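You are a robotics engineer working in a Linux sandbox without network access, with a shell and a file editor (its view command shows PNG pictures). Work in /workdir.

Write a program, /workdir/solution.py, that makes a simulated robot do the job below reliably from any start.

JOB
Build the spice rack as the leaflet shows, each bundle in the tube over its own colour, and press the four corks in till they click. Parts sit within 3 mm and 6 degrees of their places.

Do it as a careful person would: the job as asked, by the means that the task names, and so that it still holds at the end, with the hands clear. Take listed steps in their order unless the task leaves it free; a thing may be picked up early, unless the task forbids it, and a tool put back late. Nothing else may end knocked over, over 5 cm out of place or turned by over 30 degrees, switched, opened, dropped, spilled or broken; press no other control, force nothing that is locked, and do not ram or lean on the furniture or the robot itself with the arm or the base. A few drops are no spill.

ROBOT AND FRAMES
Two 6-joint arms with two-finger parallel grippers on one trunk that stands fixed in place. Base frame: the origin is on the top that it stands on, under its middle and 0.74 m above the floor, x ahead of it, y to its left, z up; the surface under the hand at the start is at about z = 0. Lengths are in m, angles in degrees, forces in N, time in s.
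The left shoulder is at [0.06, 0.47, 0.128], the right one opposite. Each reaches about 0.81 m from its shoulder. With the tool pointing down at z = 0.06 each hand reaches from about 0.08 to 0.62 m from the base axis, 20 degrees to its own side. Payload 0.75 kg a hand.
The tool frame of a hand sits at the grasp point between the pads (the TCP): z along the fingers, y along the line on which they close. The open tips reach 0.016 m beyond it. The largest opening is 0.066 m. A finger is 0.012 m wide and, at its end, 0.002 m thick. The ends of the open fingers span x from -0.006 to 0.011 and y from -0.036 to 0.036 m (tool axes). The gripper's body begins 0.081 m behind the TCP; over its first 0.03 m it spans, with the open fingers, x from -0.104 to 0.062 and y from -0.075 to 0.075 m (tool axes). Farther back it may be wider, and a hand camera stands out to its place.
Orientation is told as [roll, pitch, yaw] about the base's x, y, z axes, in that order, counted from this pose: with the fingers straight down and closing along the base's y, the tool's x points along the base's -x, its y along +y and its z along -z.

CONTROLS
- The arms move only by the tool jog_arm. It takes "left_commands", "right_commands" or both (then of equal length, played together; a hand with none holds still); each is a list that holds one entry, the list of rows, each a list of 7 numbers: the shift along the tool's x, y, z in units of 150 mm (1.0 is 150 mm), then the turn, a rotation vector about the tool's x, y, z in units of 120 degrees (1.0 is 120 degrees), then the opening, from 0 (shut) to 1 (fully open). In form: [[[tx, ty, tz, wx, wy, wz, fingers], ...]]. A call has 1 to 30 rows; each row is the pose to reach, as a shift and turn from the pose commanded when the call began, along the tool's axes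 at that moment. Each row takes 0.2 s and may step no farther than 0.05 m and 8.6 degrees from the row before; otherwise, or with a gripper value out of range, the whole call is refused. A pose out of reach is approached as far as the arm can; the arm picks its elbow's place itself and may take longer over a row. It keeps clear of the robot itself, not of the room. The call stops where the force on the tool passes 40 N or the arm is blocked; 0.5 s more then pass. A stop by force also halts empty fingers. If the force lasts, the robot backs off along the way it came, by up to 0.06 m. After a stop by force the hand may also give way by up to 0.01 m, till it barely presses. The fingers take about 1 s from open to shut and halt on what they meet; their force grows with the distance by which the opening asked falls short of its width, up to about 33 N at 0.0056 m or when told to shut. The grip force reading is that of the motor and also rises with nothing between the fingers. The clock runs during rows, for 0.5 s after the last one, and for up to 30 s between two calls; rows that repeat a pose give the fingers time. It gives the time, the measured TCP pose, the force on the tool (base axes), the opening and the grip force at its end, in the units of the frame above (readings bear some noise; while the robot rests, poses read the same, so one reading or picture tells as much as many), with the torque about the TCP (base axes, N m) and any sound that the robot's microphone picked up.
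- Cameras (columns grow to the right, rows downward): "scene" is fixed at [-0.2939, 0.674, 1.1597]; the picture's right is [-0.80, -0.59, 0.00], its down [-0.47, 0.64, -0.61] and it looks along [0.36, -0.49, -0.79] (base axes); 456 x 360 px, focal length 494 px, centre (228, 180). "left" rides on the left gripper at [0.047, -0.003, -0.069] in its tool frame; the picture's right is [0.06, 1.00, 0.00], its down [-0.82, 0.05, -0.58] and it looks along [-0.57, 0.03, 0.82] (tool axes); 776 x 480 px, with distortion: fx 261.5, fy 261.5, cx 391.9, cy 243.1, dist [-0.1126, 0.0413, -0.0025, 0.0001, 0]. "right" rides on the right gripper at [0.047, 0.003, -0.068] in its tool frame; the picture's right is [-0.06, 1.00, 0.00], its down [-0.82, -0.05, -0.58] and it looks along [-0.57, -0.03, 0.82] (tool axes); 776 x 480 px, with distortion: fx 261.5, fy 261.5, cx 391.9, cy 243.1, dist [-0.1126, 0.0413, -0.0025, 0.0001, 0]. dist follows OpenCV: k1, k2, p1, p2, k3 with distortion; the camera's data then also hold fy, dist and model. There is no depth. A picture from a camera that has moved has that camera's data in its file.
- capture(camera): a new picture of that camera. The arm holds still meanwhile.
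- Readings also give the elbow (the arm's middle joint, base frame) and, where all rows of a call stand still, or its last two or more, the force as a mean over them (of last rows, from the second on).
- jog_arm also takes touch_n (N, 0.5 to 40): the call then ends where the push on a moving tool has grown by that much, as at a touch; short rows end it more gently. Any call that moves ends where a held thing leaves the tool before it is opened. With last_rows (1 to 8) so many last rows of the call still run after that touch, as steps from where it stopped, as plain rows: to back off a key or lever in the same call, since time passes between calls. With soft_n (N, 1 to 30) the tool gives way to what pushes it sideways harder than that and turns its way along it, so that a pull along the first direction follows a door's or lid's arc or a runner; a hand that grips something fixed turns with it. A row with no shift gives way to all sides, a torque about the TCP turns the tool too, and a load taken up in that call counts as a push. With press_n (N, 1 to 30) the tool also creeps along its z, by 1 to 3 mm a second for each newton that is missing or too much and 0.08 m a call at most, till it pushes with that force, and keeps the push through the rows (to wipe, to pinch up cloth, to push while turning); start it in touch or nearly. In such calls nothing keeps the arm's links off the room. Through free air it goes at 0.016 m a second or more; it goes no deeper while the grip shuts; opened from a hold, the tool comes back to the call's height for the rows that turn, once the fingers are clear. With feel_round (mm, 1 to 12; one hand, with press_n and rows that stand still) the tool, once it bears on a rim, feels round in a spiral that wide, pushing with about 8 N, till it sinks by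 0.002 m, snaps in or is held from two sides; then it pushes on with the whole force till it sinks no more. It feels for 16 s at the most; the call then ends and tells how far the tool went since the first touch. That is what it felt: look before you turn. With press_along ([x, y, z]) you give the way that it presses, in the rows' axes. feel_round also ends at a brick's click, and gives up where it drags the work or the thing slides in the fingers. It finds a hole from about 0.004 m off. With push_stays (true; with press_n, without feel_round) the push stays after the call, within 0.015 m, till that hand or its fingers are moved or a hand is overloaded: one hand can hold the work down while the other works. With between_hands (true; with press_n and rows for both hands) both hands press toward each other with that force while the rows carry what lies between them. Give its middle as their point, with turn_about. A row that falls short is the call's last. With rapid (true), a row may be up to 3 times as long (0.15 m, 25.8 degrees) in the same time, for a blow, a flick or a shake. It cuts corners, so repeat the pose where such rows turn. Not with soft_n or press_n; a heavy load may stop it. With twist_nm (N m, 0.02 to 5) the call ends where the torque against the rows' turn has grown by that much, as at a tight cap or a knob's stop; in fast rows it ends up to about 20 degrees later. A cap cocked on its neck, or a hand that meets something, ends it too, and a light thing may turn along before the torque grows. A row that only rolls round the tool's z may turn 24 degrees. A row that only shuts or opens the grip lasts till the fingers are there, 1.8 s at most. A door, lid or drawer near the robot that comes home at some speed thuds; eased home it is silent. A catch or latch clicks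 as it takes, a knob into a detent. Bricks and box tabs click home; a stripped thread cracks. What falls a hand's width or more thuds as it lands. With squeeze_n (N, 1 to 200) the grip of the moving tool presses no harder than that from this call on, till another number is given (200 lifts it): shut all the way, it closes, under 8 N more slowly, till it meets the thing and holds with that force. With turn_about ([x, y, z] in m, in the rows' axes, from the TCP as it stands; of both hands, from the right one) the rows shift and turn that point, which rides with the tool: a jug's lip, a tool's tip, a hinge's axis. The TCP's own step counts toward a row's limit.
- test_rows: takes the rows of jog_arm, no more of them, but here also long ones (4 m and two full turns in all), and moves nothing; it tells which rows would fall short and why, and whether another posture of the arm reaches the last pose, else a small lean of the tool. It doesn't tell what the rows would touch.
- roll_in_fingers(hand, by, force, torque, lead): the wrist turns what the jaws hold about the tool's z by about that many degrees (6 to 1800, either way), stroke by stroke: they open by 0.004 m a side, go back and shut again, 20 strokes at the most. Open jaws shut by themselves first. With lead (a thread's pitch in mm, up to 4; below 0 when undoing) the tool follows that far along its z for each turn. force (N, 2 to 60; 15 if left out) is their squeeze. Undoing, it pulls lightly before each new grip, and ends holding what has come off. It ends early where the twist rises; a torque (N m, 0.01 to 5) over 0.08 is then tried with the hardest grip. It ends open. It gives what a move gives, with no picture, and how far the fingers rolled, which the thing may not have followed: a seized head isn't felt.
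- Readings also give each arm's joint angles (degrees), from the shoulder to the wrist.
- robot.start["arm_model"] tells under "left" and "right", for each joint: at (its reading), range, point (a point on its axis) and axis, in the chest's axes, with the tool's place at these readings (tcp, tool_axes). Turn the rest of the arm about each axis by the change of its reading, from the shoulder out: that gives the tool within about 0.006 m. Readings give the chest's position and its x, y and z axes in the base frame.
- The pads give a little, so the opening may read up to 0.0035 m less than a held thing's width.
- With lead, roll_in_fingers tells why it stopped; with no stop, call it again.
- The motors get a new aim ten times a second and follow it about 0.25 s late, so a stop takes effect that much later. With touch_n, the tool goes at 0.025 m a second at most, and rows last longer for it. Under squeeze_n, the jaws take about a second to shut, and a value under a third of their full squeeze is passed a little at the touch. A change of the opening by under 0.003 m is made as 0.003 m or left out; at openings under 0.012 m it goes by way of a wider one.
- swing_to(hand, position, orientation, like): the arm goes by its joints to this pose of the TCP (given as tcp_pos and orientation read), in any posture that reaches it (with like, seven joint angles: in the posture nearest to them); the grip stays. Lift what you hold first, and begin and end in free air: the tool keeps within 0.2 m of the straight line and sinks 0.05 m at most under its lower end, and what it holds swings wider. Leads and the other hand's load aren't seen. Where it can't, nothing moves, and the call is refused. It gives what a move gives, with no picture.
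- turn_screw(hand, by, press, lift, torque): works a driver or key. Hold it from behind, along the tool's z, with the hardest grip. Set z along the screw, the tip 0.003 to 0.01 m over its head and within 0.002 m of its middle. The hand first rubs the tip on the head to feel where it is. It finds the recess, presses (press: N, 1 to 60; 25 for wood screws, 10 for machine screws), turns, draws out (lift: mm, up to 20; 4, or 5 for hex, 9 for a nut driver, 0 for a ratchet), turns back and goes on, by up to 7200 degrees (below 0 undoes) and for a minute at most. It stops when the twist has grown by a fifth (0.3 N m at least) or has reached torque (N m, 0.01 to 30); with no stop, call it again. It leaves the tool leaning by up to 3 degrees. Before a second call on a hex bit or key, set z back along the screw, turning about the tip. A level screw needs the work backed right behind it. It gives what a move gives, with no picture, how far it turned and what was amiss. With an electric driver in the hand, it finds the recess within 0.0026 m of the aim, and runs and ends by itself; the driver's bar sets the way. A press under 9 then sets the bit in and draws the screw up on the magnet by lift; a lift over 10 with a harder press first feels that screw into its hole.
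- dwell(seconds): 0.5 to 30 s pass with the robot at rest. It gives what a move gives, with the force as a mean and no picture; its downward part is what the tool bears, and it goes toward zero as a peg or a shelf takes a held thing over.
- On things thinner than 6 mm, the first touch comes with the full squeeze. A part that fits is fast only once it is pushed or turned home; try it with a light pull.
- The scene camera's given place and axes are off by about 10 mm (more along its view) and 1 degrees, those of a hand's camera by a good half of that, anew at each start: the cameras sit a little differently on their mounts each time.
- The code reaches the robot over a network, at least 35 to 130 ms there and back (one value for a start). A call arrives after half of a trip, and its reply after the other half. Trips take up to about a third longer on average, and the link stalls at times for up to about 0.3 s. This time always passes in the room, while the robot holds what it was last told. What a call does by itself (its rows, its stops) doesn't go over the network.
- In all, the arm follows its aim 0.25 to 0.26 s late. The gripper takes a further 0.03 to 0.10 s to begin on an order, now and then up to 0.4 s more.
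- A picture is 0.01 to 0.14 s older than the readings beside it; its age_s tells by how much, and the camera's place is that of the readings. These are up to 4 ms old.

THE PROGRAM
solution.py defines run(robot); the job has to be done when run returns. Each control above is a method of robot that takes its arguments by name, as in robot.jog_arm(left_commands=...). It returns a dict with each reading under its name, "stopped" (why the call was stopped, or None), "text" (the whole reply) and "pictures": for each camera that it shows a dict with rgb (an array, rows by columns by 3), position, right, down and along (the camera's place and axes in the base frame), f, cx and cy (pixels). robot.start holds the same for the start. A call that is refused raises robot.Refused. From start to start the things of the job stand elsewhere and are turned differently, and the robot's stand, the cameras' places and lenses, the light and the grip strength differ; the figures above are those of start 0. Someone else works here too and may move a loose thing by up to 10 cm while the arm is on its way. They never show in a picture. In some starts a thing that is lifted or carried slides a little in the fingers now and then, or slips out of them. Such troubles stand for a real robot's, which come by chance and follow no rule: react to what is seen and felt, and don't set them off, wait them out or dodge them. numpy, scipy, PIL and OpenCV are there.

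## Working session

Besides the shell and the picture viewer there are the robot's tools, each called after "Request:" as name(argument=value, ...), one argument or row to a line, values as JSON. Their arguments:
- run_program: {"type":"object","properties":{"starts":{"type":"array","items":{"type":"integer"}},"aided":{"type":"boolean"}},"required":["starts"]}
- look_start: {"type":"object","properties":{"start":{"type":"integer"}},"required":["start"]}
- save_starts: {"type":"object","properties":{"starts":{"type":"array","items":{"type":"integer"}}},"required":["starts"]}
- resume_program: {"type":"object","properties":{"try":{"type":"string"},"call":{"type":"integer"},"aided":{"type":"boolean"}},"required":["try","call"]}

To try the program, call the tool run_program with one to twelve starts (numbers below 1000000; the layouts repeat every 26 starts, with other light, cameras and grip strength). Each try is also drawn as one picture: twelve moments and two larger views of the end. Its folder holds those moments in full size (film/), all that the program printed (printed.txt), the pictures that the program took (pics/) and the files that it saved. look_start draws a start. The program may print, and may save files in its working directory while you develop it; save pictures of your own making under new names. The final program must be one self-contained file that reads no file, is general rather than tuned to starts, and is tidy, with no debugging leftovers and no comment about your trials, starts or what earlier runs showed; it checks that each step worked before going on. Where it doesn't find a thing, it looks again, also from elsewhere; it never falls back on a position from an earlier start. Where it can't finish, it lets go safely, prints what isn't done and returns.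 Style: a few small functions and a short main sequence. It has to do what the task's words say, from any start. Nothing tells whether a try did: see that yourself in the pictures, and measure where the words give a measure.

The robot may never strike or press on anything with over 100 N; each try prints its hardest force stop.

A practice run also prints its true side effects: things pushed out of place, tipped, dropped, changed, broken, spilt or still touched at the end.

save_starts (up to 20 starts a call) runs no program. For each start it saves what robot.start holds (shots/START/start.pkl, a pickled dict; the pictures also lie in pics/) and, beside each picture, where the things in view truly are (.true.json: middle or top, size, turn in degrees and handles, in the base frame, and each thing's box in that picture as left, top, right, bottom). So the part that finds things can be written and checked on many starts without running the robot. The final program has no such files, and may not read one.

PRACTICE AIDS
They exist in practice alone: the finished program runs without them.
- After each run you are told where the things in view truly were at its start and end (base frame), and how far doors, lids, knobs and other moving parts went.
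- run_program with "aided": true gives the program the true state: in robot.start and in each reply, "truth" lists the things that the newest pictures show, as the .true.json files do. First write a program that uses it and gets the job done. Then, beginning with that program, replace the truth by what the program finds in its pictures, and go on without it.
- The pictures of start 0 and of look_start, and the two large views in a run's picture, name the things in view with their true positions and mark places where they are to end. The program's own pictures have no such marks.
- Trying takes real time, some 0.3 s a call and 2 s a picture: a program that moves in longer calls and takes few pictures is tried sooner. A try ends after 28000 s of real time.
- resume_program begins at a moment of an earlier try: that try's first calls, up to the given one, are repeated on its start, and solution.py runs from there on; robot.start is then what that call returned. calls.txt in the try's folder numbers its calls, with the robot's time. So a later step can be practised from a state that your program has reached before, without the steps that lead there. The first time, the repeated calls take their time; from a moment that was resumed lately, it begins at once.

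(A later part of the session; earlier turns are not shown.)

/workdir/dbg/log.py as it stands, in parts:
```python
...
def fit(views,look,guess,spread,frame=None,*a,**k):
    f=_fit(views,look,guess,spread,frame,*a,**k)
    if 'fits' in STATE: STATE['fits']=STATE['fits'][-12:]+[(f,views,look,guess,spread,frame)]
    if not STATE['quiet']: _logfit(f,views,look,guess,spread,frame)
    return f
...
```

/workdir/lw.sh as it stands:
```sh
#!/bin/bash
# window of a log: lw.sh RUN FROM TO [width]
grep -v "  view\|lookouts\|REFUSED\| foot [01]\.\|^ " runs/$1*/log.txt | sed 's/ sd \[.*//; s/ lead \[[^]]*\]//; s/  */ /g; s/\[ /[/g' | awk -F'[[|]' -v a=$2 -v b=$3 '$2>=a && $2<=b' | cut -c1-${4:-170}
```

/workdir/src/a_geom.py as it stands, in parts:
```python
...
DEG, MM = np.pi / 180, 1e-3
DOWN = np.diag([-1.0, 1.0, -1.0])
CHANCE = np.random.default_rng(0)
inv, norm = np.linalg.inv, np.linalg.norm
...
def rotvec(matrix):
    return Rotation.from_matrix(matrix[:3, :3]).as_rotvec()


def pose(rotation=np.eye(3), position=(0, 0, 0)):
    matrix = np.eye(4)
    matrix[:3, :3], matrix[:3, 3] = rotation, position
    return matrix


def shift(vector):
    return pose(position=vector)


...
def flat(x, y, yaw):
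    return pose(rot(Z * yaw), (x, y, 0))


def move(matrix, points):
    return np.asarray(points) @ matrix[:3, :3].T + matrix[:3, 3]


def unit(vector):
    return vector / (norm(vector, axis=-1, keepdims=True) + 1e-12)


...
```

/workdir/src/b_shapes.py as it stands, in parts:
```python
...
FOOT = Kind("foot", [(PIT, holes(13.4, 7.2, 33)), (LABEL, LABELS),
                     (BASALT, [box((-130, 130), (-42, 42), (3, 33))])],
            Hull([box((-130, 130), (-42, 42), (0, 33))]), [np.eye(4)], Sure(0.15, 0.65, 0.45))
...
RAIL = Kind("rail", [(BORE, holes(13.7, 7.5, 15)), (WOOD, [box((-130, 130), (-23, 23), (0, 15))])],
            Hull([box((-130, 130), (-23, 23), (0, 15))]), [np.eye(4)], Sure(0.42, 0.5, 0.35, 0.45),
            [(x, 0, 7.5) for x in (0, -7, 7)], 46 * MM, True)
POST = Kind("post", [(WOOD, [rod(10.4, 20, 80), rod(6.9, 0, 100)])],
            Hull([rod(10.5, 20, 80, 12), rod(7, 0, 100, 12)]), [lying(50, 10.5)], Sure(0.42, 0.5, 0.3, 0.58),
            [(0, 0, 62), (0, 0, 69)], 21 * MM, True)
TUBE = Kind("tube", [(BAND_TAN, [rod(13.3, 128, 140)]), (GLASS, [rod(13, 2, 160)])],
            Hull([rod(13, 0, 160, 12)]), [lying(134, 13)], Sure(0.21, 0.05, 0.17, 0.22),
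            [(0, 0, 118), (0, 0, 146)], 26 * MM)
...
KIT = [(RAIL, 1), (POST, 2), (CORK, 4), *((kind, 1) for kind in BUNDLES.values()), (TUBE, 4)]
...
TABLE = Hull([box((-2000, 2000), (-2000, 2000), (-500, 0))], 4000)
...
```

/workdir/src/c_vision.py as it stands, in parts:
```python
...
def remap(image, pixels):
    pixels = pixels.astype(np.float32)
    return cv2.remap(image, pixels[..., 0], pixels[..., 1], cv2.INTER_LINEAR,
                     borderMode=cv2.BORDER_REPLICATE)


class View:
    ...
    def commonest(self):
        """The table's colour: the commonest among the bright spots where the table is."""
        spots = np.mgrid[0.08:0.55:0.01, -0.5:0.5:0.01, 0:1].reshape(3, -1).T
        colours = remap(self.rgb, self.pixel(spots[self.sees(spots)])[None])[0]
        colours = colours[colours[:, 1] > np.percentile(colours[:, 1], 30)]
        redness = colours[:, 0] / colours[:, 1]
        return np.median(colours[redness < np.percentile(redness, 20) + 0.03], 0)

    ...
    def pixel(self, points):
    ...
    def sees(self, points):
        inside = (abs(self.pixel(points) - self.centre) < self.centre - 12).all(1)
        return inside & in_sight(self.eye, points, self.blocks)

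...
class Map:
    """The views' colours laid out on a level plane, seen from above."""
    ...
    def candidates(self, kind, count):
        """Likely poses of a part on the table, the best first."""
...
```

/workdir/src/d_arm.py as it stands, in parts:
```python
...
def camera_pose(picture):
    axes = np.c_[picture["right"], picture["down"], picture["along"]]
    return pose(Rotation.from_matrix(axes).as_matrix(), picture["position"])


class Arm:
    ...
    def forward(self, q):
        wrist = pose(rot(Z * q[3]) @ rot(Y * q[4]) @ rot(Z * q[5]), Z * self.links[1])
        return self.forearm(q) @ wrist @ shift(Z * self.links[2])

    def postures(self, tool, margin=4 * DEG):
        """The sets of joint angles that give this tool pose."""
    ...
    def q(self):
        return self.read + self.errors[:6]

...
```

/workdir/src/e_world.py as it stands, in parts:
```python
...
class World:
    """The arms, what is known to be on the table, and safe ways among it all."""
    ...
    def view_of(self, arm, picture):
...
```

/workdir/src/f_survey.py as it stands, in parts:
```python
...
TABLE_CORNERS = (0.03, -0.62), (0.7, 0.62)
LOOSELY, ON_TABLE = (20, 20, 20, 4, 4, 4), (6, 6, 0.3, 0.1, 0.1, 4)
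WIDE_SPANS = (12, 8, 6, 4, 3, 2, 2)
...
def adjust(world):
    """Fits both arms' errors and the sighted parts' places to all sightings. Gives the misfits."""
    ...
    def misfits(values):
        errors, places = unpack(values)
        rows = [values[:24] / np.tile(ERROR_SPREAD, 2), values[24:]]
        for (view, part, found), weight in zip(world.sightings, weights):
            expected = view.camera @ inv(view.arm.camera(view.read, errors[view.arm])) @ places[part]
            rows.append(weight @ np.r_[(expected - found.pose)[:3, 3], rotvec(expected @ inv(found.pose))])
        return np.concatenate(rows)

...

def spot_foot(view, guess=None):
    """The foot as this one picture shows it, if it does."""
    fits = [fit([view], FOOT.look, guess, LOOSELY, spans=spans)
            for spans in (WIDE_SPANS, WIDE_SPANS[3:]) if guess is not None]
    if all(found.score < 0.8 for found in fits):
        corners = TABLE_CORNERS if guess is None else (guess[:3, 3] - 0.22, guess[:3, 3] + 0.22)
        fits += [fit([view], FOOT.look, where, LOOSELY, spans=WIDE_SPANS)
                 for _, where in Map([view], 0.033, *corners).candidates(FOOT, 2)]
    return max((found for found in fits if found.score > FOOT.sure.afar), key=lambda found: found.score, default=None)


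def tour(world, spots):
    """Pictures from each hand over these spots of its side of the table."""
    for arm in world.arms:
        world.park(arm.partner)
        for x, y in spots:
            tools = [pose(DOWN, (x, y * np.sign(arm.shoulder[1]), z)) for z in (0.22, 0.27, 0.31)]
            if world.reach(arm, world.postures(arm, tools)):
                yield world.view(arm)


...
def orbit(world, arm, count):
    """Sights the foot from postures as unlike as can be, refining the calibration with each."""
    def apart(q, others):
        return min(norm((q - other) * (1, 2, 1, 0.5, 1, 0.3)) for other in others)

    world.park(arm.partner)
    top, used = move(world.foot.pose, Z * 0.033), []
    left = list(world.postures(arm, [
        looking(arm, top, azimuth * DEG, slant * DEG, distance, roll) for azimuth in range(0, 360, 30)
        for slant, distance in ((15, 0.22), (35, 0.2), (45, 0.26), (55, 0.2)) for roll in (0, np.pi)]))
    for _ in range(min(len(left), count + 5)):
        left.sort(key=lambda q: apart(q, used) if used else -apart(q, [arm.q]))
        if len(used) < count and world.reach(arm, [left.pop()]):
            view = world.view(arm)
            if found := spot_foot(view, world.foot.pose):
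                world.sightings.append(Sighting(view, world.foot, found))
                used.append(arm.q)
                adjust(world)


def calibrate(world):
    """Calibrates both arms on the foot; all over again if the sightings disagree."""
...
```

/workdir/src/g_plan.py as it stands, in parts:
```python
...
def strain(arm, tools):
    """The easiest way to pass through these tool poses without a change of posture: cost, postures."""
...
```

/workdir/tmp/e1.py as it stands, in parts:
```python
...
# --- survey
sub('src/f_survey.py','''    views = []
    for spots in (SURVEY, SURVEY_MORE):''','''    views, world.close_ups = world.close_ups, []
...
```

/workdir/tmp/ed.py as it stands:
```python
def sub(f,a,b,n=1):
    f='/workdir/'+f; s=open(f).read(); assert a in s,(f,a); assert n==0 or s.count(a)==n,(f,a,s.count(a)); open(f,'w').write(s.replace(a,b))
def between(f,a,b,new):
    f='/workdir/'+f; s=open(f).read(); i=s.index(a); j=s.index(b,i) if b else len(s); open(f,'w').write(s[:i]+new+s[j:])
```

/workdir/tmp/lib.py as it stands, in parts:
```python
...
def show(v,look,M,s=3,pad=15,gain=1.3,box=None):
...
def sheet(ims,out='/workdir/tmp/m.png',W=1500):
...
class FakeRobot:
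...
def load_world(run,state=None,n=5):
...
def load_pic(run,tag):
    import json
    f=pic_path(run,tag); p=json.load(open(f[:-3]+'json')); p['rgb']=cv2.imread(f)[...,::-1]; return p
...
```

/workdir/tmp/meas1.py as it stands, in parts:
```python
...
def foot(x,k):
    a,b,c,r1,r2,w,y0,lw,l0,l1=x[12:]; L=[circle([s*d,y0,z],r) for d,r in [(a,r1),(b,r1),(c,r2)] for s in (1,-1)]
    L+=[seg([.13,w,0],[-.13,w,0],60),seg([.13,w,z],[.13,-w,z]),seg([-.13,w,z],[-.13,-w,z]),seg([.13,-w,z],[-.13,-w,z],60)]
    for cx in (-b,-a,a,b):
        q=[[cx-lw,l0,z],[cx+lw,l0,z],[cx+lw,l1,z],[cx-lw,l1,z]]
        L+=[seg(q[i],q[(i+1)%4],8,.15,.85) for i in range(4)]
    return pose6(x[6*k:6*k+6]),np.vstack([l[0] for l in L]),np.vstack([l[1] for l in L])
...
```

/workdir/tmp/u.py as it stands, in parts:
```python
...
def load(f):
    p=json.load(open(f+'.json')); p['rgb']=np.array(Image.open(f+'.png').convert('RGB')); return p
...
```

```bash
cd /workdir; grep adj runs/046_start12/log.txt | sed 's/  */ /g' | cut -c1-210; grep -h "misfit" -A1 runs/045_start1[3-9]/log.txt | sed 's/  */ /g' | cut -c1-330
```

```text
[7|18] adj 007_left 0.88 q [-58. 37. 43. 2. 98. -58.] d [ -0.7 -11.9 3.4] [-2. 0. -0.2] mis 0.0 0.0 [-0. 0.2 0.2 1. 1.2 0.1] [-0. -0.2 0.2] [-0. 0. 0.]
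[12|26] adj 012_left 0.98 q [ -70. 41. 44. -158. -99. 82.] d [-7.8 1.2 -2. ] [0.2 0.1 2.7] mis 0.3 0.4 [ 0. 0.2 -0.4 1.2 1.8 2.7] [2.3 1.8 6.1] [ 0.1 -0.1 -0. ]
[18|36] adj 018_left 0.99 q [ -39. 5. 99. 149. -60. -120.] d [ 0.4 2.4 -1.1] [ 0.6 0.3 -0.2] mis 0.6 0.7 [ 0. 0.2 -0.4 1. 1.9 2.6] [1.9 2.1 6. ] [-0.2 -0.1 0. ]
[22|43] adj 022_left 0.88 q [ -88. -1. 128. -104. -49. -114.] d [ 0.2 0.7 -0.5] [-0.4 0.4 0.2] mis 0.4 0.8 [ 0. 0.4 -0.5 1.1 1.9 3.1] [2.4 3. 5.9] [-0.1 -0.2 -0.1]
[29|51] adj 029_left 0.87 q [-88. -1. 129. 76. 45. 65.] d [ 0.1 -0. -0. ] [-0. 0.1 -0. ] mis 0.2 0.8 [ 0. 0.4 -0.6 1.1 1.9 3.2] [2.4 3.1 5.9] [-0.1 -0.2 -0.1]
[34|58] adj 034_left 1.00 q [-24. 2. 124. -74. 51. -71.] d [-0.2 0.6 0.3] [0.1 0.3 0. ] mis 1.0 1.1 [-0. 0.4 -0.5 1.1 1.9 3.1] [2.1 3. 6. ] [-0.1 -0.1 -0. ]
[42|67] adj 042_left 0.85 q [-30. 28. 83. 130. -78. 103.] d [-0.1 0.4 0.1] [0.2 0.2 0.1] mis 1.2 1.4 [ 0. 0.4 -0.5 1.1 1.9 3.1] [2. 3.1 6.1] [-0.1 -0.1 0. ]
[47|76] adj 047_left 0.86 q [ -73. 1. 104. -154. -56. 122.] d [-0.3 -0.1 0.4] [0.2 0.4 0.1] mis 1.1 1.2 [-0. 0.4 -0.5 1.1 1.9 3.1] [2. 3. 6.1] [-0.1 -0.1 0. ]
[51|81] adj 051_left 0.96 q [-33. 28. 78. -46. 74. 96.] d [-0.6 0.1 -0. ] [0.2 0.3 0. ] mis 1.1 1.2 [ 0. 0.4 -0.5 1.1 1.9 3.2] [2.1 2.9 5.9] [-0.1 -0.1 -0. ]
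[55|88] adj 055_right 0.99 q [ 58. 3. 101. 2. 43. -3.] d [-3.6 -7.7 -3.5] [-2.9 -1.9 3.9] mis 0.1 1.2 [-0.5 0. 0.1 1.2 -1.6 3.6] [-0.5 -1.5 -0.3] [-0.1 -0.1 0.1]
[59|98] adj 059_right 0.89 q [ 48. 39. 48. -159. -84. 103.] d [-10.3 -57.6 -1.6] [-1. 0.3 -0.9] mis 8.7 8.7 [ 2.7 0.4 -1.6 1.2 0.4 4.7] [-30.7 -2.4 7.7] [-0.9 -1.5 0.1]
[84|151] adj 084_right 0.67 q [ 63. 24. 75. 164. -64. -144.] d [-4. 3.9 4.1] [ 1.6 -6.9 -1.6] mis 7.4 8.2 [ 2.2 2. -3. 2.2 -0. 4.3] [-42. 5.4 9.9] [0.4 0. 0.3]
[102|153] misfit [0.7 1. 1. 0.8 1.1 1.9 0.8 1. 0.9 1.1 0.8 1.8 0.8 0.9 0.6 1.2 1.6 1. 0.7] [85 96 86 89 90 99 92 93 96 93 95 96 97 85 87 96 91 98 96] [array([-0.7, 0.2, 0.2, 2.7, 0.7, 2.5]), array([-0.5, -0.1, -0.3, 2. , 0.5, 0.7])]
[102|153] survey
--
[90|148] misfit [1.6 0.6 2.1 1.5 2.4 1.5 2.3 2.2 1.2 1.7 1.1 3.6 8. 1.7 2.7 2.5 1.2 2.4 1.9] [ 89 99 90 91 99 91 86 91 99 91 100 100 91 93 96 96 92 89 86] [array([ 1.4, -0.3, 0.2, -1.9, 2.3, 1.9]), array([-1.8, -0.2, 0.5, 4.6, 1. , -1.5])]
[90|148] survey
--
[90|156] misfit [1.3 0.8 1.6 1.7 1.1 1.1 1.5 1.5 1.5 0.9 0.5 1. 1. 0.8 1.6 1.3 1.5 1.2 1.7] [99 98 97 87 97 88 97 85 97 94 95 84 98 91 94 90 89 98 86] [array([ 1.1, 0.1, -0.3, -3.7, 0.9, 0.1]), array([-0.3, 0.2, -0.3, -0.7, 1.8, 1.5])]
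[90|156] survey
--
[99|155] misfit [0.5 0.7 1.7 0.7 1.3 0.9 0.7 1. 0.8 1.5 0.4 0.9 0.9 0.7 1.1 0.7 0.6 0.7 1.1] [ 95 84 85 98 90 97 97 99 100 95 98 96 100 90 95 89 89 89 85] [array([-0.4, -0. , 0.2, 1.9, 1.2, -1.1]), array([-1.3, -0.3, 0.1, 3.4, 1.2, -3.1])]
[99|155] survey
--
[98|162] misfit [1. 1.1 1.3 1.6 1.3 0.4 1. 0.4 1.2 0.7 0.9 1.2 1.1 0.9 1.2 0.8 0.6 1.5 0.9] [92 99 96 94 95 94 99 97 99 97 97 88 94 90 97 99 86 97 96] [array([-0.3, 0.2, -0.2, -0.4, -1. , -3.1]), array([ 0.6, 0.4, -0.2, -3. , 0.4, -1.9])]
[98|162] survey
--
[87|149] misfit [1.1 0.9 0.8 0.7 1. 1.3 0.4 1.3 0.5 0.9 1. 0.9 0.9 1.9 1.1 1.1 0.9 1.4 0.5] [93 99 94 93 93 97 94 95 97 83 97 92 98 90 85 97 96 83 92] [array([-0.7, 0.3, -0.4, 1.3, 0.3, -1. ]), array([-0.3, -0. , -0. , 0.1, 1. , 2.7])]
[87|149] survey
--
[102|171] misfit [0.6 0.9 1.2 1.5 0.7 0.6 0.5 0.7 1.2 1.1 2. 0.8 1.4 0.9 1.6 1.2 0.9 1.5 1.3] [ 96 100 88 98 95 92 92 94 88 93 87 95 88 97 92 95 94 93 88] [array([ 1.4, -0.3, 0.2, -1.3, 1.3, -0.3]), array([ 0.1, 0.1, -0.1, 1.1, -1.6, 1.3])]
[102|171] survey
```

```bash
cd /workdir/tmp; cat > cal6.py <<'EOF'
from held import *
import held
run='046_start12'
world=World(FakeRobot(pickle.load(open(f'/workdir/shots/12/start.pkl','rb'))))
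L,R=world.arms
L.read=list(world.postures(L,[pose(DOWN,(.25,.4,.25))]))[0]
R.errors=np.r_[np.array([-0.5,0.,0.1,1.2,-1.6,3.6])*DEG,-.0005,-.0015,-.0003,0,0,0]
p=load_pic(run,'059_right'); R.read=[q for q in R.postures(camera_pose(p)@inv(R.mount),-1) if q[4]<0][0]; v=world.view_of(R,p)
G=flat(.361,.026,-93*DEG); ims=[]
for dx in (0,-23,23,-46,46):
  for sp in (WIDE_SPANS,WIDE_SPANS[3:]):
    f=fit([v],FOOT.look,G@shift(X*dx*MM),LOOSELY,spans=sp); print(dx,len(sp),'%.2f'%f.score,(inv(G)@f.pose)[:3,3]*1000)
  ims.append(show(v,FOOT.look,f.pose,s=1,pad=200))
ims.append(show(v,FOOT.look,G,s=1,pad=200))
sheet(ims)
EOF
python cal6.py
```

```text
0 7 0.76 [-2.04 -2.19 -7.44]
0 4 0.76 [-2.06 -2.18 -7.45]
-23 7 0.47 [-36.3   -2.93  -8.28]
-23 4 0.50 [-26.47  -2.78  -8.89]
23 7 0.49 [10.31 -1.94 -7.62]
23 4 0.49 [20.47 -1.92 -8.04]
-46 7 0.64 [-48.58  -3.11  -7.42]
-46 4 0.64 [-48.46  -3.16  -7.56]
46 7 0.89 [46.85  2.72 -1.24]
46 4 0.86 [46.82  2.68 -1.35]
```

View /workdir/tmp/m.png

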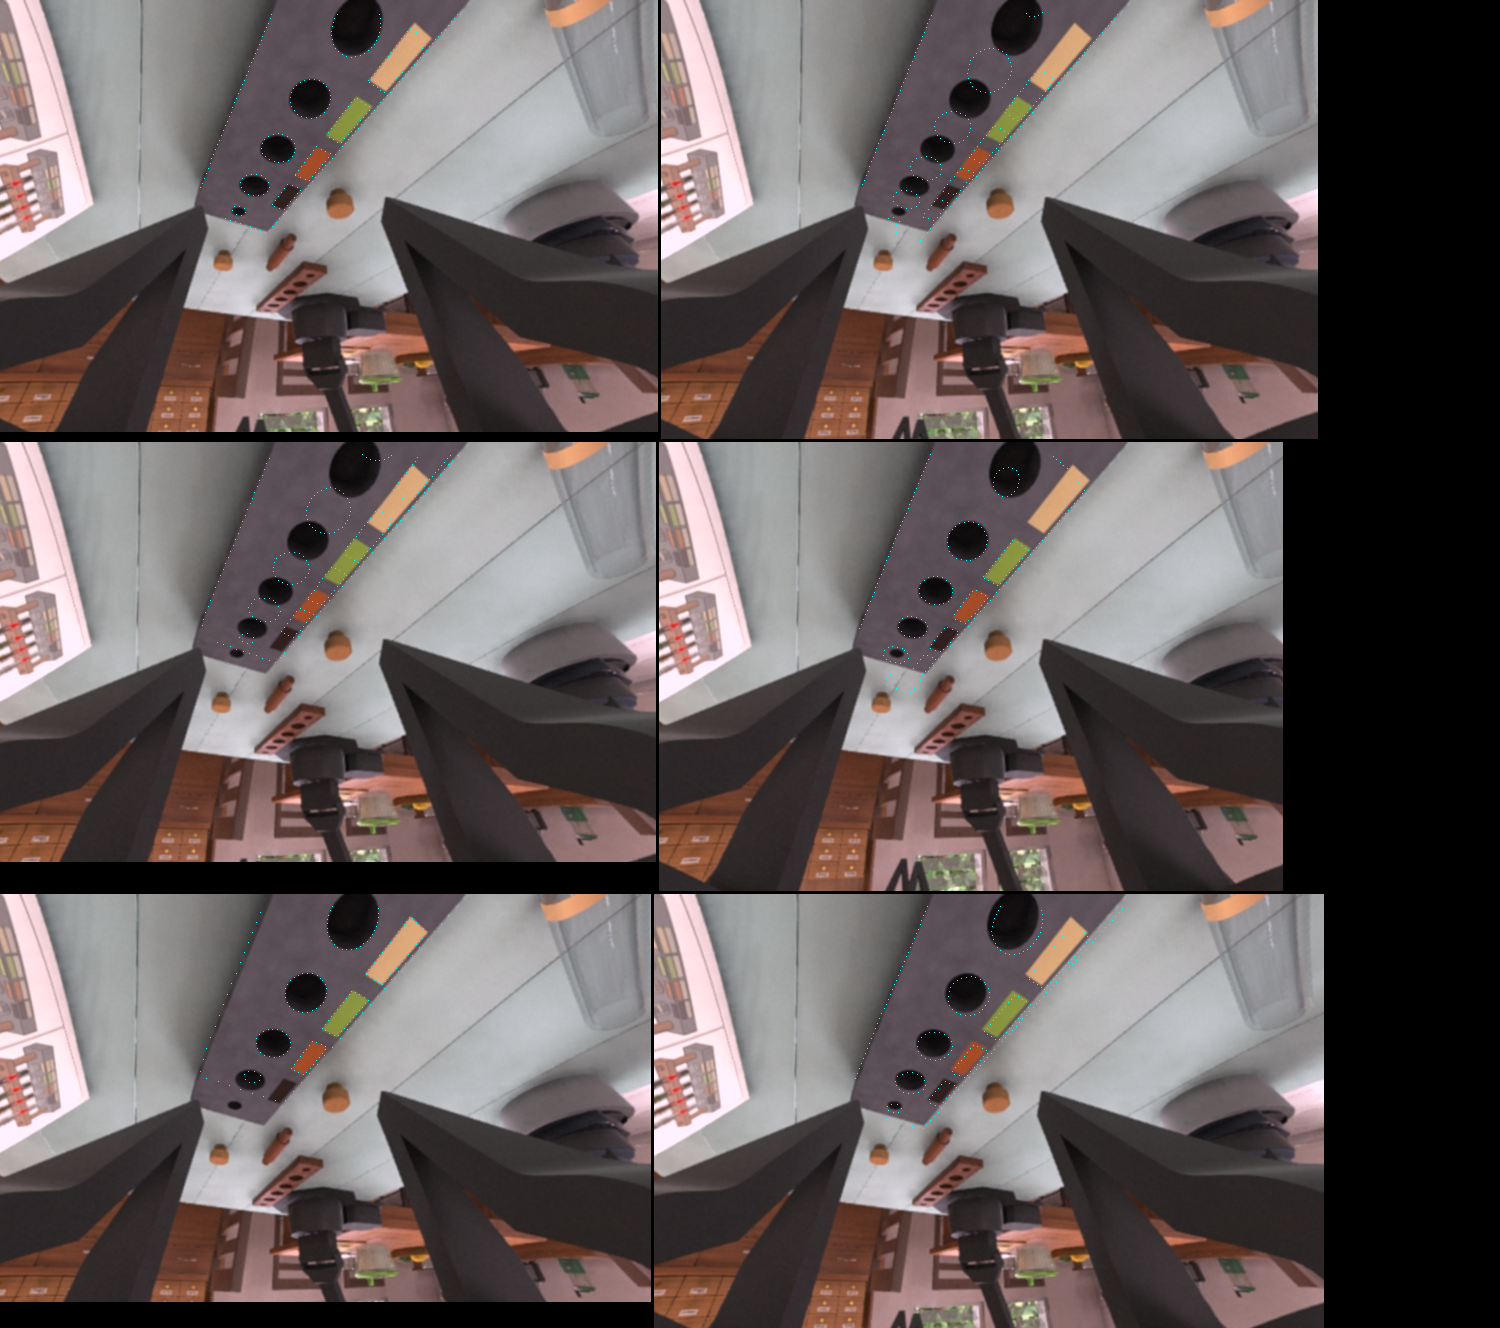

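```bash
cd /workdir; cat > tmp/e3.py <<'EOF'
from ed import *
F='src/f_survey.py'
between(F,'def spot_foot','def tour','''def spot_foot(view, guess=None):
    """The foot as this one picture shows it, if it does. Its holes repeat, so a fit near the guess goes first."""
    def merit(found):
        return found.score - (0 if guess is None else 5 * norm((found.pose - guess)[:3, 3]))

    fits = [fit([view], FOOT.look, guess, LOOSELY, spans=spans)
            for spans in (WIDE_SPANS, WIDE_SPANS[3:]) if guess is not None]
    if all(found.score < 0.8 for found in fits):
        corners = TABLE_CORNERS if guess is None else (guess[:3, 3] - 0.22, guess[:3, 3] + 0.22)
        fits += [fit([view], FOOT.look, where, LOOSELY, spans=WIDE_SPANS)
                 for _, where in Map([view], 0.033, *corners).candidates(FOOT, 2)]
    return max((found for found in fits if found.score > FOOT.sure.afar), key=merit, default=None)


''')
sub(F,'''                used.append(arm.q)
                adjust(world)
''','''                used.append(arm.q)
                if (misfits := adjust(world)).max() > 6 and len(misfits) > 1:
                    del world.sightings[misfits.argmax()]
                    adjust(world)
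''')
sub(F,'''        left.sort(key=lambda q: apart(q, used) if used else -apart(q, [arm.q]))''','''        left.sort(key=lambda q: (apart(q, used) if used else -apart(q, [arm.q])) * CHANCE.uniform(0.9, 1.1))''')
sub('src/c_vision.py','''        colours = remap(self.rgb, self.pixel(spots[self.sees(spots)])[None])[0]
''','''        spots = spots[self.sees(spots)]
        colours = remap(self.rgb, self.pixel(spots)[None])[0] if len(spots) > 20 else self.rgb.reshape(-1, 3)
''')
EOF
cd tmp; python e3.py; cd ..; grep -n "plan tube\|TROUBLE" runs/045_start14/log.txt | cut -c1-260 | sed 's/  */ /g' | head -5
```

```text
119:[251|466] plan tube -69 right cost 7.4 open 32 from [ 261.3 -178. 13. ] above [ 47. 13. 102. 0. 65. 48.] toolz [-1.7 9.9 0. ] toolx [ -0. 0. -10.] grip [ -8. -0. 146.]
174:[308|612] plan tube -23 right cost 3.3 open 42 from [ 260.8 -138.4 13. ] above [ 44. 29. 83. 21. 91. -139.] toolz [-1.5 8.5 -5. ] toolx [-0.8 4.9 8.7] grip [ -6.9 -0. 122. ]
277:[406|824] TROUBLE the tube does not go in
288:[484|937] plan tube -23 right cost 3.5 open 42 from [ 262.8 -144.9 13. ] above [ 45. 24. 86. 11. 81. -138.] toolz [-1.6 9.5 -2.6] toolx [-0.4 2.6 9.7] grip [ -7.7 -0. 148.1]
339:[535|1111] plan tube TABLE [ 362. -418.] right cost 6.0 open 42 from [233.1 -80.3 13. ] above [69. 15. 99. 0. 66. 56.] toolz [ -0. -0. -10.] toolx [-9.7 -2.3 -0. ] grip [-8. 0. 51.2]
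```

```bash
cd /workdir; ./lw.sh 045_start14 308 360 150 | head -60; grep -h "fit#.*tube\|PECK\|fit#.*rail" runs/045_start14/log.txt | awk -F'[[|]' '$2>=360 && $2<=520' | sed 's/ sd \[.*//; s/  */ /g' | cut -c1-140; cat tmp/sh.py
```

```text
[308|612] fit#47 tube 0.36 d [0.9 1.2 -0.1] [0. -0. -0.] 
[308|612] plan tube -23 right cost 3.3 open 42 from [260.8 -138.4 13. ] above [44. 29. 83. 21. 91. -139.] toolz [-1.5 8.5 -5. ] toolx [-0.8 4.9 8.7] g
[317|623] fit#48 tube 0.41 d [-0.6 1.4 -0.2] [0. 0. -0.4] 
[319|624] glide r z49.7 err [0.8 -0.1 -1. ] [-0.1 -0.2 -0. ] w41.8 
[320|626] glide r z19.7 err [-0.4 -0.6 0.2] [-0.1 -0.1 0. ] w41.8 
[322|629] glide r z79.7 err [0.6 -1. -0.7] [-0.2 -0. -0. ] tip [0.6 -1. -0.7] z 72.9 w24.8 
[328|640] glide r z244.0 err [0.8 -0.2 1. ] [-0.1 -0. -0.2] tip [0.8 -0.5 1. ] z 123.0 w24.5 
[329|646] eyes [array([-32. , 144.1, 183.9]), array([-161. , 59. , 211.1])]
[334|653] fit#51 tube 0.52 d [-2. 0.7 1.2] [-0. -0.2 0.3] 51 52 52 52 51 38 47 32 32 45 49
[334|653] fit#52 rail 0.74 d [0.2 -0.8 1. ] [1.6 1.2 -0.2] 
[335|655] glide r z233.3 err [-1.3 0.4 -2.2] [-0.3 -0. -0.1] tip [-1.2 -0.1 -2.2] z 110.4 w24.5 
[336|656] glide r z233.3 err [-0.9 -0. -2. ] [-0.3 0. -0. ] tip [-1. -0.6 -2. ] z 110.5 w24.5 
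[337|666] stir [0.3 0.2 -0. ] z 103.5
[338|679] stir [0.7 1.1 6. ] z 104.5
[338|679] PECK tube 95 False [0.7 1.1 -3. ]
[339|680] glide r z236.2 err [-1.1 0.7 -1.3] [0.1 0.2 0.2] tip [-1.5 1. -1.3] z 114.2 w24.5 
[340|681] glide r z242.3 err [-0.5 0.3 -0.8] [0. 0.2 0.6] tip [-1. 0.4 -0.8] z 120.7 w24.5 
[345|689] fit#55 tube 0.51 d [-1.7 2. 0.7] [0.9 0.3 0. ] 50 43 50 44 51 27 47 28 24 43 43
[345|689] fit#56 rail 0.72 d [0.2 0.1 0.9] [1.5 1.2 -0.1] 
[346|690] glide r z232.6 err [1.6 -0.6 1.4] [0.2 -0.3 0.1] tip [2.2 -0.2 1.5] z 113.9 w24.5 
[347|692] glide r z232.6 err [0.1 0.1 -0.9] [-0.2 0.2 -0.2] tip [-0.3 -0.4 -0.9] z 111.5 w24.5 
[348|700] stir [2.4 -0.2 5.6] z 109.1
[348|700] PECK tube 95 False [2.4 -0.2 1.6]
[349|702] glide r z235.6 err [-1. 0.7 -1. ] [0.3 0.1 0.2] tip [-1.3 1.3 -1. ] z 114.5 w24.5 
[350|703] glide r z241.6 err [0.3 -1.2 -2.9] [0.3 0.1 -0.2] tip [0.1 -0.6 -2.8] z 118.6 w24.5 
[355|710] fit#59 tube 0.49 d [2.6 -1.2 -0.9] [-0.3 -0.6 -0.4] 49 44 49 44 47 31 48 24 32 37 43
[355|710] fit#60 rail 0.72 d [0.2 0.1 0.8] [1.4 1.1 -0.1] 
[356|712] glide r z233.4 err [-0.9 0.4 0.3] [-0.1 0.1 0. ] tip [-1.1 0.3 0.3] z 112.6 w24.5 
[357|719] stir [1.1 0.2 10.5] z 113.8
[357|719] PECK tube 95 False [1.1 0.2 6.5]
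[358|720] glide r z236.3 err [-0.4 0.2 2.1] [0. -0.1 0.2] tip [-0.3 0.2 2.1] z 117.4 w24.5 
[359|721] glide r z242.4 err [-0.1 0.1 -0.1] [-0.2 0.2 0.4] tip [-0.6 -0.4 -0.1] z 121.2 w24.5 
[364|729] fit#63 tube 0.56 d [-1.7 1.1 -0.2] [0.4 0.5 0.2] 52 56 54 55 53 38 55 32 34 46 49
[364|729] fit#64 rail 0.72 d [0.3 0.1 0.7] [ 1.4 1.2 -0.1] 
[367|741] PECK tube 95 False [-0.3 1.7 -1.3]
[374|751] fit#67 tube 0.63 d [ 0.9 -0.8 0.3] [-0.2 -0.2 -0. ] 63 63 63 62 62 40 62 41 36 48 52
[374|751] fit#68 rail 0.73 d [ 0.6 -0. 0.9] [ 1.5 1.2 -0.2] 
[376|762] PECK tube 95 False [-0.8 0.1 1.3]
[383|771] fit#71 tube 0.56 d [-0.7 0.2 -0.1] [-0.1 0.1 -0.1] 56 56 56 54 56 34 56 34 31 44 46
[383|771] fit#72 rail 0.73 d [ 0.2 -0.1 0.9] [ 1.4 1.1 -0.1] 
[386|783] PECK tube 95 False [2.2 1.4 0.5]
[393|792] fit#75 tube 0.55 d [0.6 0.4 0. ] [ 0.2 -0.1 0.2] 55 52 54 54 53 33 47 33 33 41 39
[393|792] fit#76 rail 0.74 d [ 0. -0.2 0.8] [ 1.5 1.2 -0.1] 
[395|802] PECK tube 95 False [0. 0.6 0.1]
[402|812] fit#79 tube 0.51 d [-0.1 -0.3 -0.2] [-0. 0.2 0.3] 49 51 50 49 49 30 36 31 33 38 41
[402|812] fit#80 rail 0.73 d [-0. -0.5 0.9] [ 1.5 1.2 -0.2] 
[404|822] PECK tube 95 False [ 0.5 -0.4 1.1]
[488|951] fit#81 tube 0.41 d [-1.8 -2.8 -0. ] [0. 0. 0.6] 
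[505|988] fit#84 tube 0.61 d [-5. 8.6 -0.3] [2.4 0.6 0.3] 61 58 59 59 59 54 38 23 25 49 61
[505|988] fit#85 rail 0.73 d [ 0.2 -0.7 0.5] [ 1.4 1.1 -0.1] 
[507|1002] PECK tube 95 False [-0.1 -0.1 0.1]
[514|1013] fit#88 tube 0.63 d [-0.3 0.1 -0.3] [ 0.5 0.4 -0.2] 63 62 61 61 62 33 48 18 35 46 53
[514|1013] fit#89 rail 0.72 d [ 0.1 -0.8 0.4] [ 1.4 1.2 -0.1] 
[517|1043] PECK tube 95 True [-0.6 0.2 -8.1]
import sys,cv2,numpy as np
from PIL import Image
def sheet(ims,out='/workdir/tmp/m.png',W=1500):
    x=y=hh=0; pl=[]
    for im in ims:
        if x+im.shape[1]>W and x: x=0; y+=hh+3; hh=0
        pl.append((x,y,im)); x+=im.shape[1]+3; hh=max(hh,im.shape[0])
    S=Image.new('RGB',(W,y+hh))
    for x,y,im in pl: S.paste(Image.fromarray(im),(x,y))
    S.save(out)
run=sys.argv[1]
sheet([np.array(Image.open(f'/workdir/runs/{run}/fit{int(n):03d}.jpg' if n.isdigit() else f'/workdir/runs/{run}/{n}').convert('RGB')) for n in sys.argv[2:]])
```

```bash
cd /workdir; python tmp/sh.py 045_start14 51 52 59 67 68 79 84 88 89; ls runs/045_start14/pics | wc -l
```

```text
368
```

View /workdir/tmp/m.png

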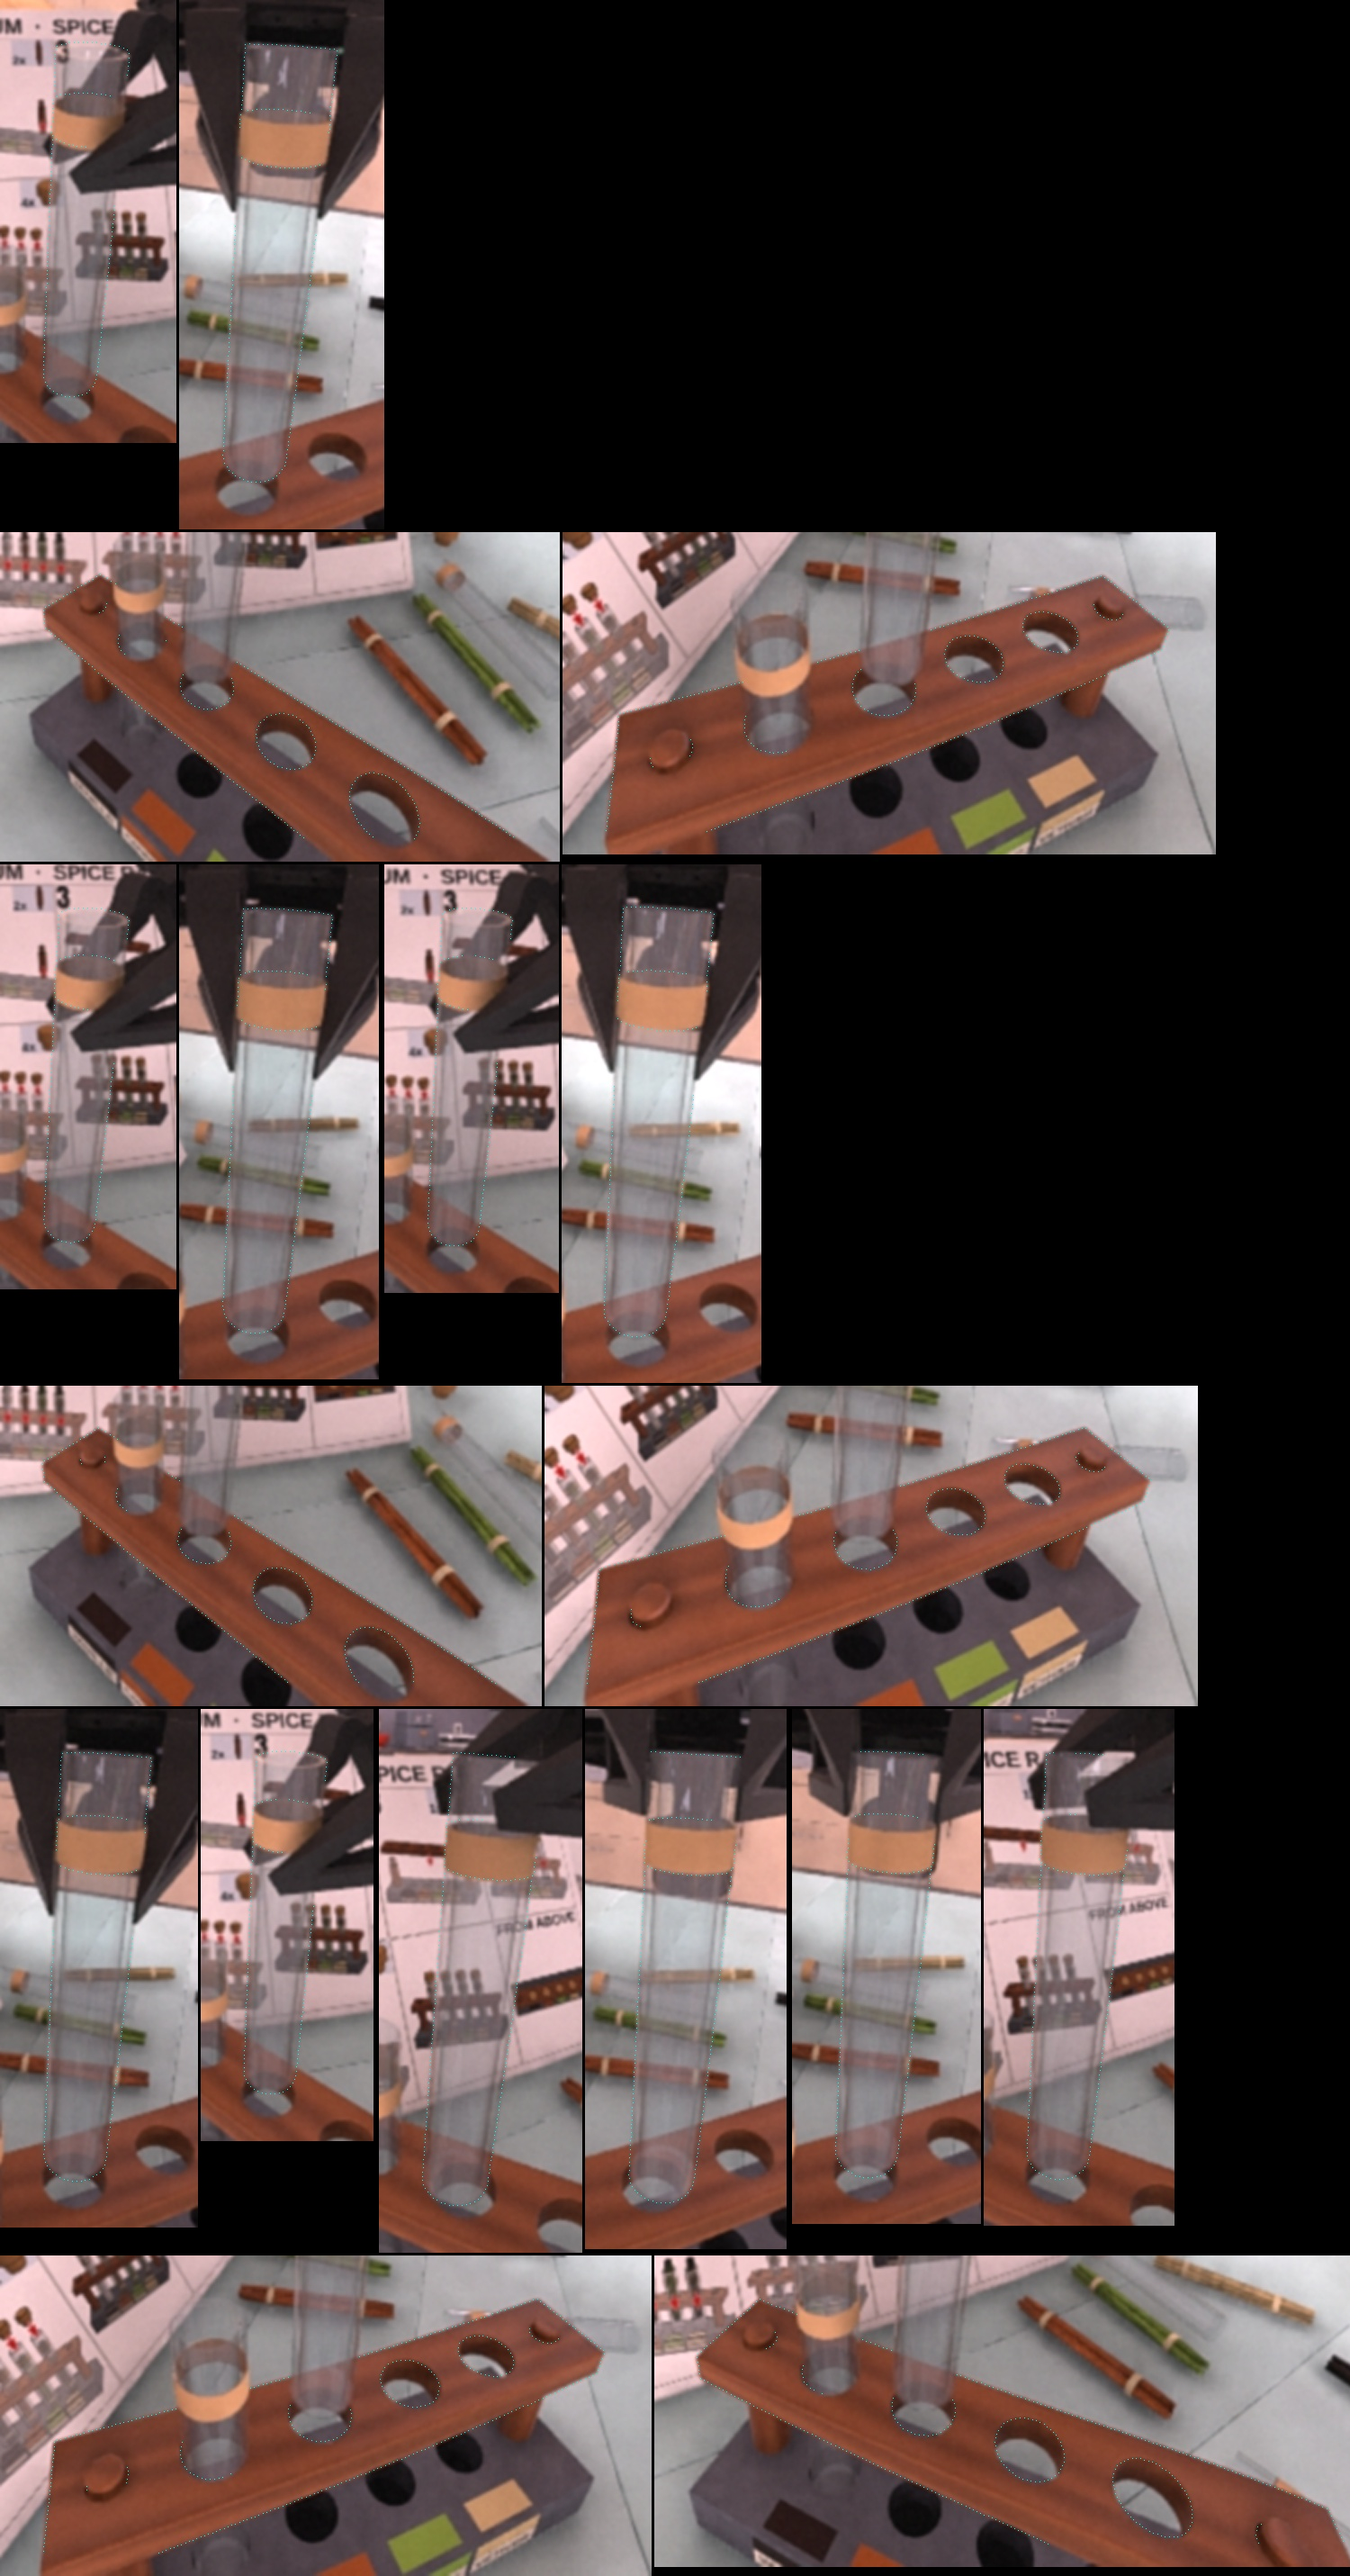

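```bash
cd /workdir/tmp; cat > stir1.py <<'EOF'
from lib import *
import re
K={k.name.split()[0]:k for k,_ in KIT}
def episodes(pats):
  for pat in pats:
    for f in sorted(glob.glob(f'/workdir/runs/{pat}*/log.txt')):
        run=f.split('/')[3]
        if not glob.glob(f'/workdir/runs/{run}/state_*'): continue
        w=load_world(run); cur=None
        for l in [*open(f),'] plan x TABLE']:
            if '] plan ' in l:
                if cur and cur['res']: yield cur
                cur=None
                if 'TABLE' in l: continue
                m=re.search(r'plan (\w+) (?:bundle )?(\S+) (left|right)',l); z,x,g=[np.array(re.search(k+r' \[(.*?)\]',l)[1].split(),float) for k in('toolz','toolx','grip')]
                z=unit(z); y=unit(np.cross(z,x)); kind=K[m[1]]; h={POST:33,RAIL:113,TUBE:108}.get(kind,173)
                tip=move(w.foot.pose,np.array([float(m[2]),0,h])*MM); R=np.c_[np.cross(y,z),y,z]
                zz=unit(z*(1,1,0)) if abs(z[2])<.99 else X
                T=pose(R,tip+Z*g[2]*MM-zz*norm(g[:2])*MM); arm=w.arms[m[3]=='right']; path=strain(arm,[T])[1]
                if path: cur=dict(run=run,kind=kind,arm=arm,q=path[0],grip=inv(shift(tip))@T,res='',ends=[],n=l.split('|')[0])
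            elif cur and 'PECK' in l:
                if kind is not TUBE or ' 95 ' in l: cur['res']+='+' if 'True' in l else '-'
            elif cur and '  stir' in l: cur['ends'].append(float(l.split('[')[2].split(']')[0].split()[2]))
def slopes_of(e):
    arm,end=e['arm'],e['q']; goal=arm.forward(end)@inv(e['grip'])
    def spot(q):
        off=inv(goal)@arm.forward(q)@inv(e['grip']); return np.r_[off[:3,3],rotvec(off)]
    return np.transpose([(spot(end+t)-spot(end))*1e5 for t in np.eye(6)/1e5])
if __name__=='__main__':
  for e in episodes(sys.argv[2:]):
    if sys.argv[1] not in e['kind'].name: continue
    S=slopes_of(e); r=norm(e['kind'].hull.skin[:,:2],axis=1).max(); Wt=np.diag([1,1,1,r,r,r])
    side=np.linalg.pinv(Wt@S*(1,0,1,1,1,1),1e-3)[:,:2]*.004
    print(e['run'][4:],e['n'],e['arm'].side[0],e['res'].ljust(5),'q',(e['q']/DEG).round().astype(int),'amp',(norm(side,axis=1)/DEG).round(1),e['ends'][:8])
EOF
python stir1.py tube 045
```

```text
start13 [256 r -+    q [ 74  22  82 -85  34 -86] amp [0.6 0.  0.4 2.  1.2 2.3] [6.0, -1.4, -0.6, 0.2, -0.6]
start13 [335 r -+    q [ 46  29  61  58  71 -79] amp [0.5 0.  0.1 0.2 0.9 0.5] [1.8, -5.9, 1.8, -1.6, 0.6]
start13 [401 r --+   q [ 41  32  62  60  86 -92] amp [0.5 0.  0.  0.  0.9 0.4] [2.2, 3.8, -3.2, 1.1, -1.0, -2.6]
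start13 [481 r +     q [ 38  25  74  60  87 -98] amp [0.5 0.  0.1 0.1 0.8 0.3] [-4.3, 2.0, -5.0, -0.4]
start14 [251 r -+    q [ 47  49  46 -86 -53  84] amp [0.5 0.  0.2 0.8 1.  1.2] [-5.3, 4.5, 0.9, -3.3, -3.5, -2.3]
start14 [308 r -------- q [ 50  40  49  52  57 115] amp [0.4 0.  0.3 0.4 1.1 0.7] [-0.0, 6.0, 5.6, 10.5, 2.7, 5.3, 4.5, 4.1]
start14 [484 r -+    q [49 36 59 75 51 96] amp [0.5 0.  0.3 0.6 1.1 1. ] [4.1, 1.2, 0.9, 0.2, -2.2]
start14 [552 r +     q [ 51  28  68  56  51 -73] amp [0.5 0.  0.3 0.5 1.2 0.7] [-1.0, -3.3, -3.8, -3.6]
start14 [606 r +     q [ 50  20  96 -69 -55  57] amp [0.7 0.  0.1 0.9 1.3 1.1] [-1.3, -3.6, -0.3, -2.8]
start15 [237 r +     q [35 28 69 60 68 95] amp [0.5 0.  0.1 0.2 1.  0.5] [-2.8, -1.0, -2.6, -3.0]
start15 [279 r +     q [ 35  30  96 -61 -85  49] amp [0.6 0.  0.4 0.4 1.3 0.4] [-2.0, -1.0, -2.5, -2.3]
start15 [321 r +     q [ 48   2 123 -40 -42  32] amp [1.7 0.  0.2 3.7 2.1 3.8] [-2.0, -1.5, -1.3, -2.3]
start15 [411 r +     q [  46   -1  121  -79  -42 -118] amp [1.  0.  0.1 1.6 1.7 1.5] [-1.3, -1.7, -1.0, -1.5]
start16 [241 r +     q [ 45  47  50 -88 -73  83] amp [0.4 0.  0.  0.2 0.9 0.6] [-2.8, -3.2, -2.2, -3.0, -1.1]
start16 [286 r +     q [ 49  24  69  56  57 107] amp [0.5 0.  0.2 0.4 1.  0.7] [-1.8, 0.6, -0.7, -2.8]
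start16 [331 r +     q [ 48  15  83  59  55 102] amp [0.5 0.  0.2 0.4 1.1 0.7] [-1.9, 0.7, -1.0, -0.4]
start16 [395 l +     q [ -82   10  107  -87  -48 -112] amp [0.8 0.  0.  0.9 1.4 1. ] [-2.1, -3.9, -1.0, -2.0]
start17 [297 r -+    q [43 36 65 79 57 87] amp [0.5 0.  0.2 0.4 1.2 0.7] [2.2, -3.0, -1.9, -2.8, 0.3]
start17 [347 r +     q [  44   28   84  -77  -60 -115] amp [0.6 0.  0.  0.6 1.2 0.9] [-2.7, -4.3, 0.1, -1.4]
start17 [392 r +     q [44 27 80 80 69 77] amp [0.5 0.  0.  0.2 1.1 0.4] [-3.8, -2.6, -0.5, -2.8]
start17 [452 r +     q [  45   19   93   82   67 -108] amp [0.6 0.  0.1 0.3 1.1 0.4] [-2.6, -1.8, -1.8, -1.3]
start18 [253 r +     q [  48    7  116  -40  -40 -148] amp [1.6 0.  0.1 4.1 1.8 4.3] [-2.1, -5.2, -4.2, -3.3]
start18 [297 r +     q [ 77  10  97 -64  47 -96] amp [0.6 0.  0.2 0.6 1.3 0.8] [-0.6, 0.8, -1.7, -1.6]
start18 [341 r +     q [ 83  11  95 -64  53 -92] amp [0.6 0.  0.2 0.4 1.2 0.6] [-3.3, -0.3, -1.7, -3.0]
start18 [383 r +     q [ 81   4 121  38 -41 -30] amp [1.7 0.  0.2 4.2 2.  4.4] [-1.0, -1.8, -2.8, -1.7]
start19 [316 r +     q [ 79  27  85  66 -45 -57] amp [0.7 0.  0.2 1.7 1.3 2.1] [-2.7, -1.9, -1.3, -2.5]
start19 [360 r +     q [ 77  20  97  60 -45 -50] amp [0.9 0.  0.1 1.9 1.4 2.2] [-4.1, -2.6, 0.5, -1.4]
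start19 [423 r +     q [ 74   9 102  86 -33 105] amp [0.8 0.  0.4 2.4 1.3 2.6] [-2.4, -1.6, -0.2, -1.6]
start19 [486 r +     q [43 11 94 64 53 92] amp [0.6 0.  0.2 0.4 1.2 0.6] [-2.8, -2.3, -2.8, -3.4]
start20 [242 r +     q [ 72  34  74  72 -46 -65] amp [0.6 0.  0.2 1.4 1.2 1.8] [-1.8, -2.3, -0.4, -3.2, -0.4]
start20 [287 r +     q [ 70  26  88  66 -46 -57] amp [0.7 0.  0.1 1.6 1.3 1.9] [-3.3, -1.9, -0.7, -2.8]
start20 [333 r +     q [ 68  18 100  60 -47 -50] amp [0.9 0.  0.  1.7 1.4 2. ] [-2.4, -2.1, -1.3, -2.8]
start20 [379 r +     q [ 70  16  97 -88  53 -72] amp [0.7 0.  0.  0.6 1.3 0.7] [-2.8, -3.2, -0.2, -0.5]
start21 [263 r +     q [ 50  36  55  54  56 111] amp [0.4 0.  0.3 0.4 1.1 0.7] [-5.0, 2.6, -2.7, 0.8]
start21 [306 r +     q [  57   22   87  -84  -27 -105] amp [0.7 0.  0.6 3.9 1.4 4.2] [-2.1, 0.2, -2.0, -1.9]
start21 [352 r +     q [  81   24   70  -51   46 -116] amp [0.5 0.  0.3 0.6 1.1 0.9] [-2.5, 2.6, -2.3, -3.7]
start21 [396 r +     q [ 83  19  98  49 -38 138] amp [1.1 0.  0.2 3.5 1.3 3.9] [-1.7, -1.7, -2.1, -1.0]
```

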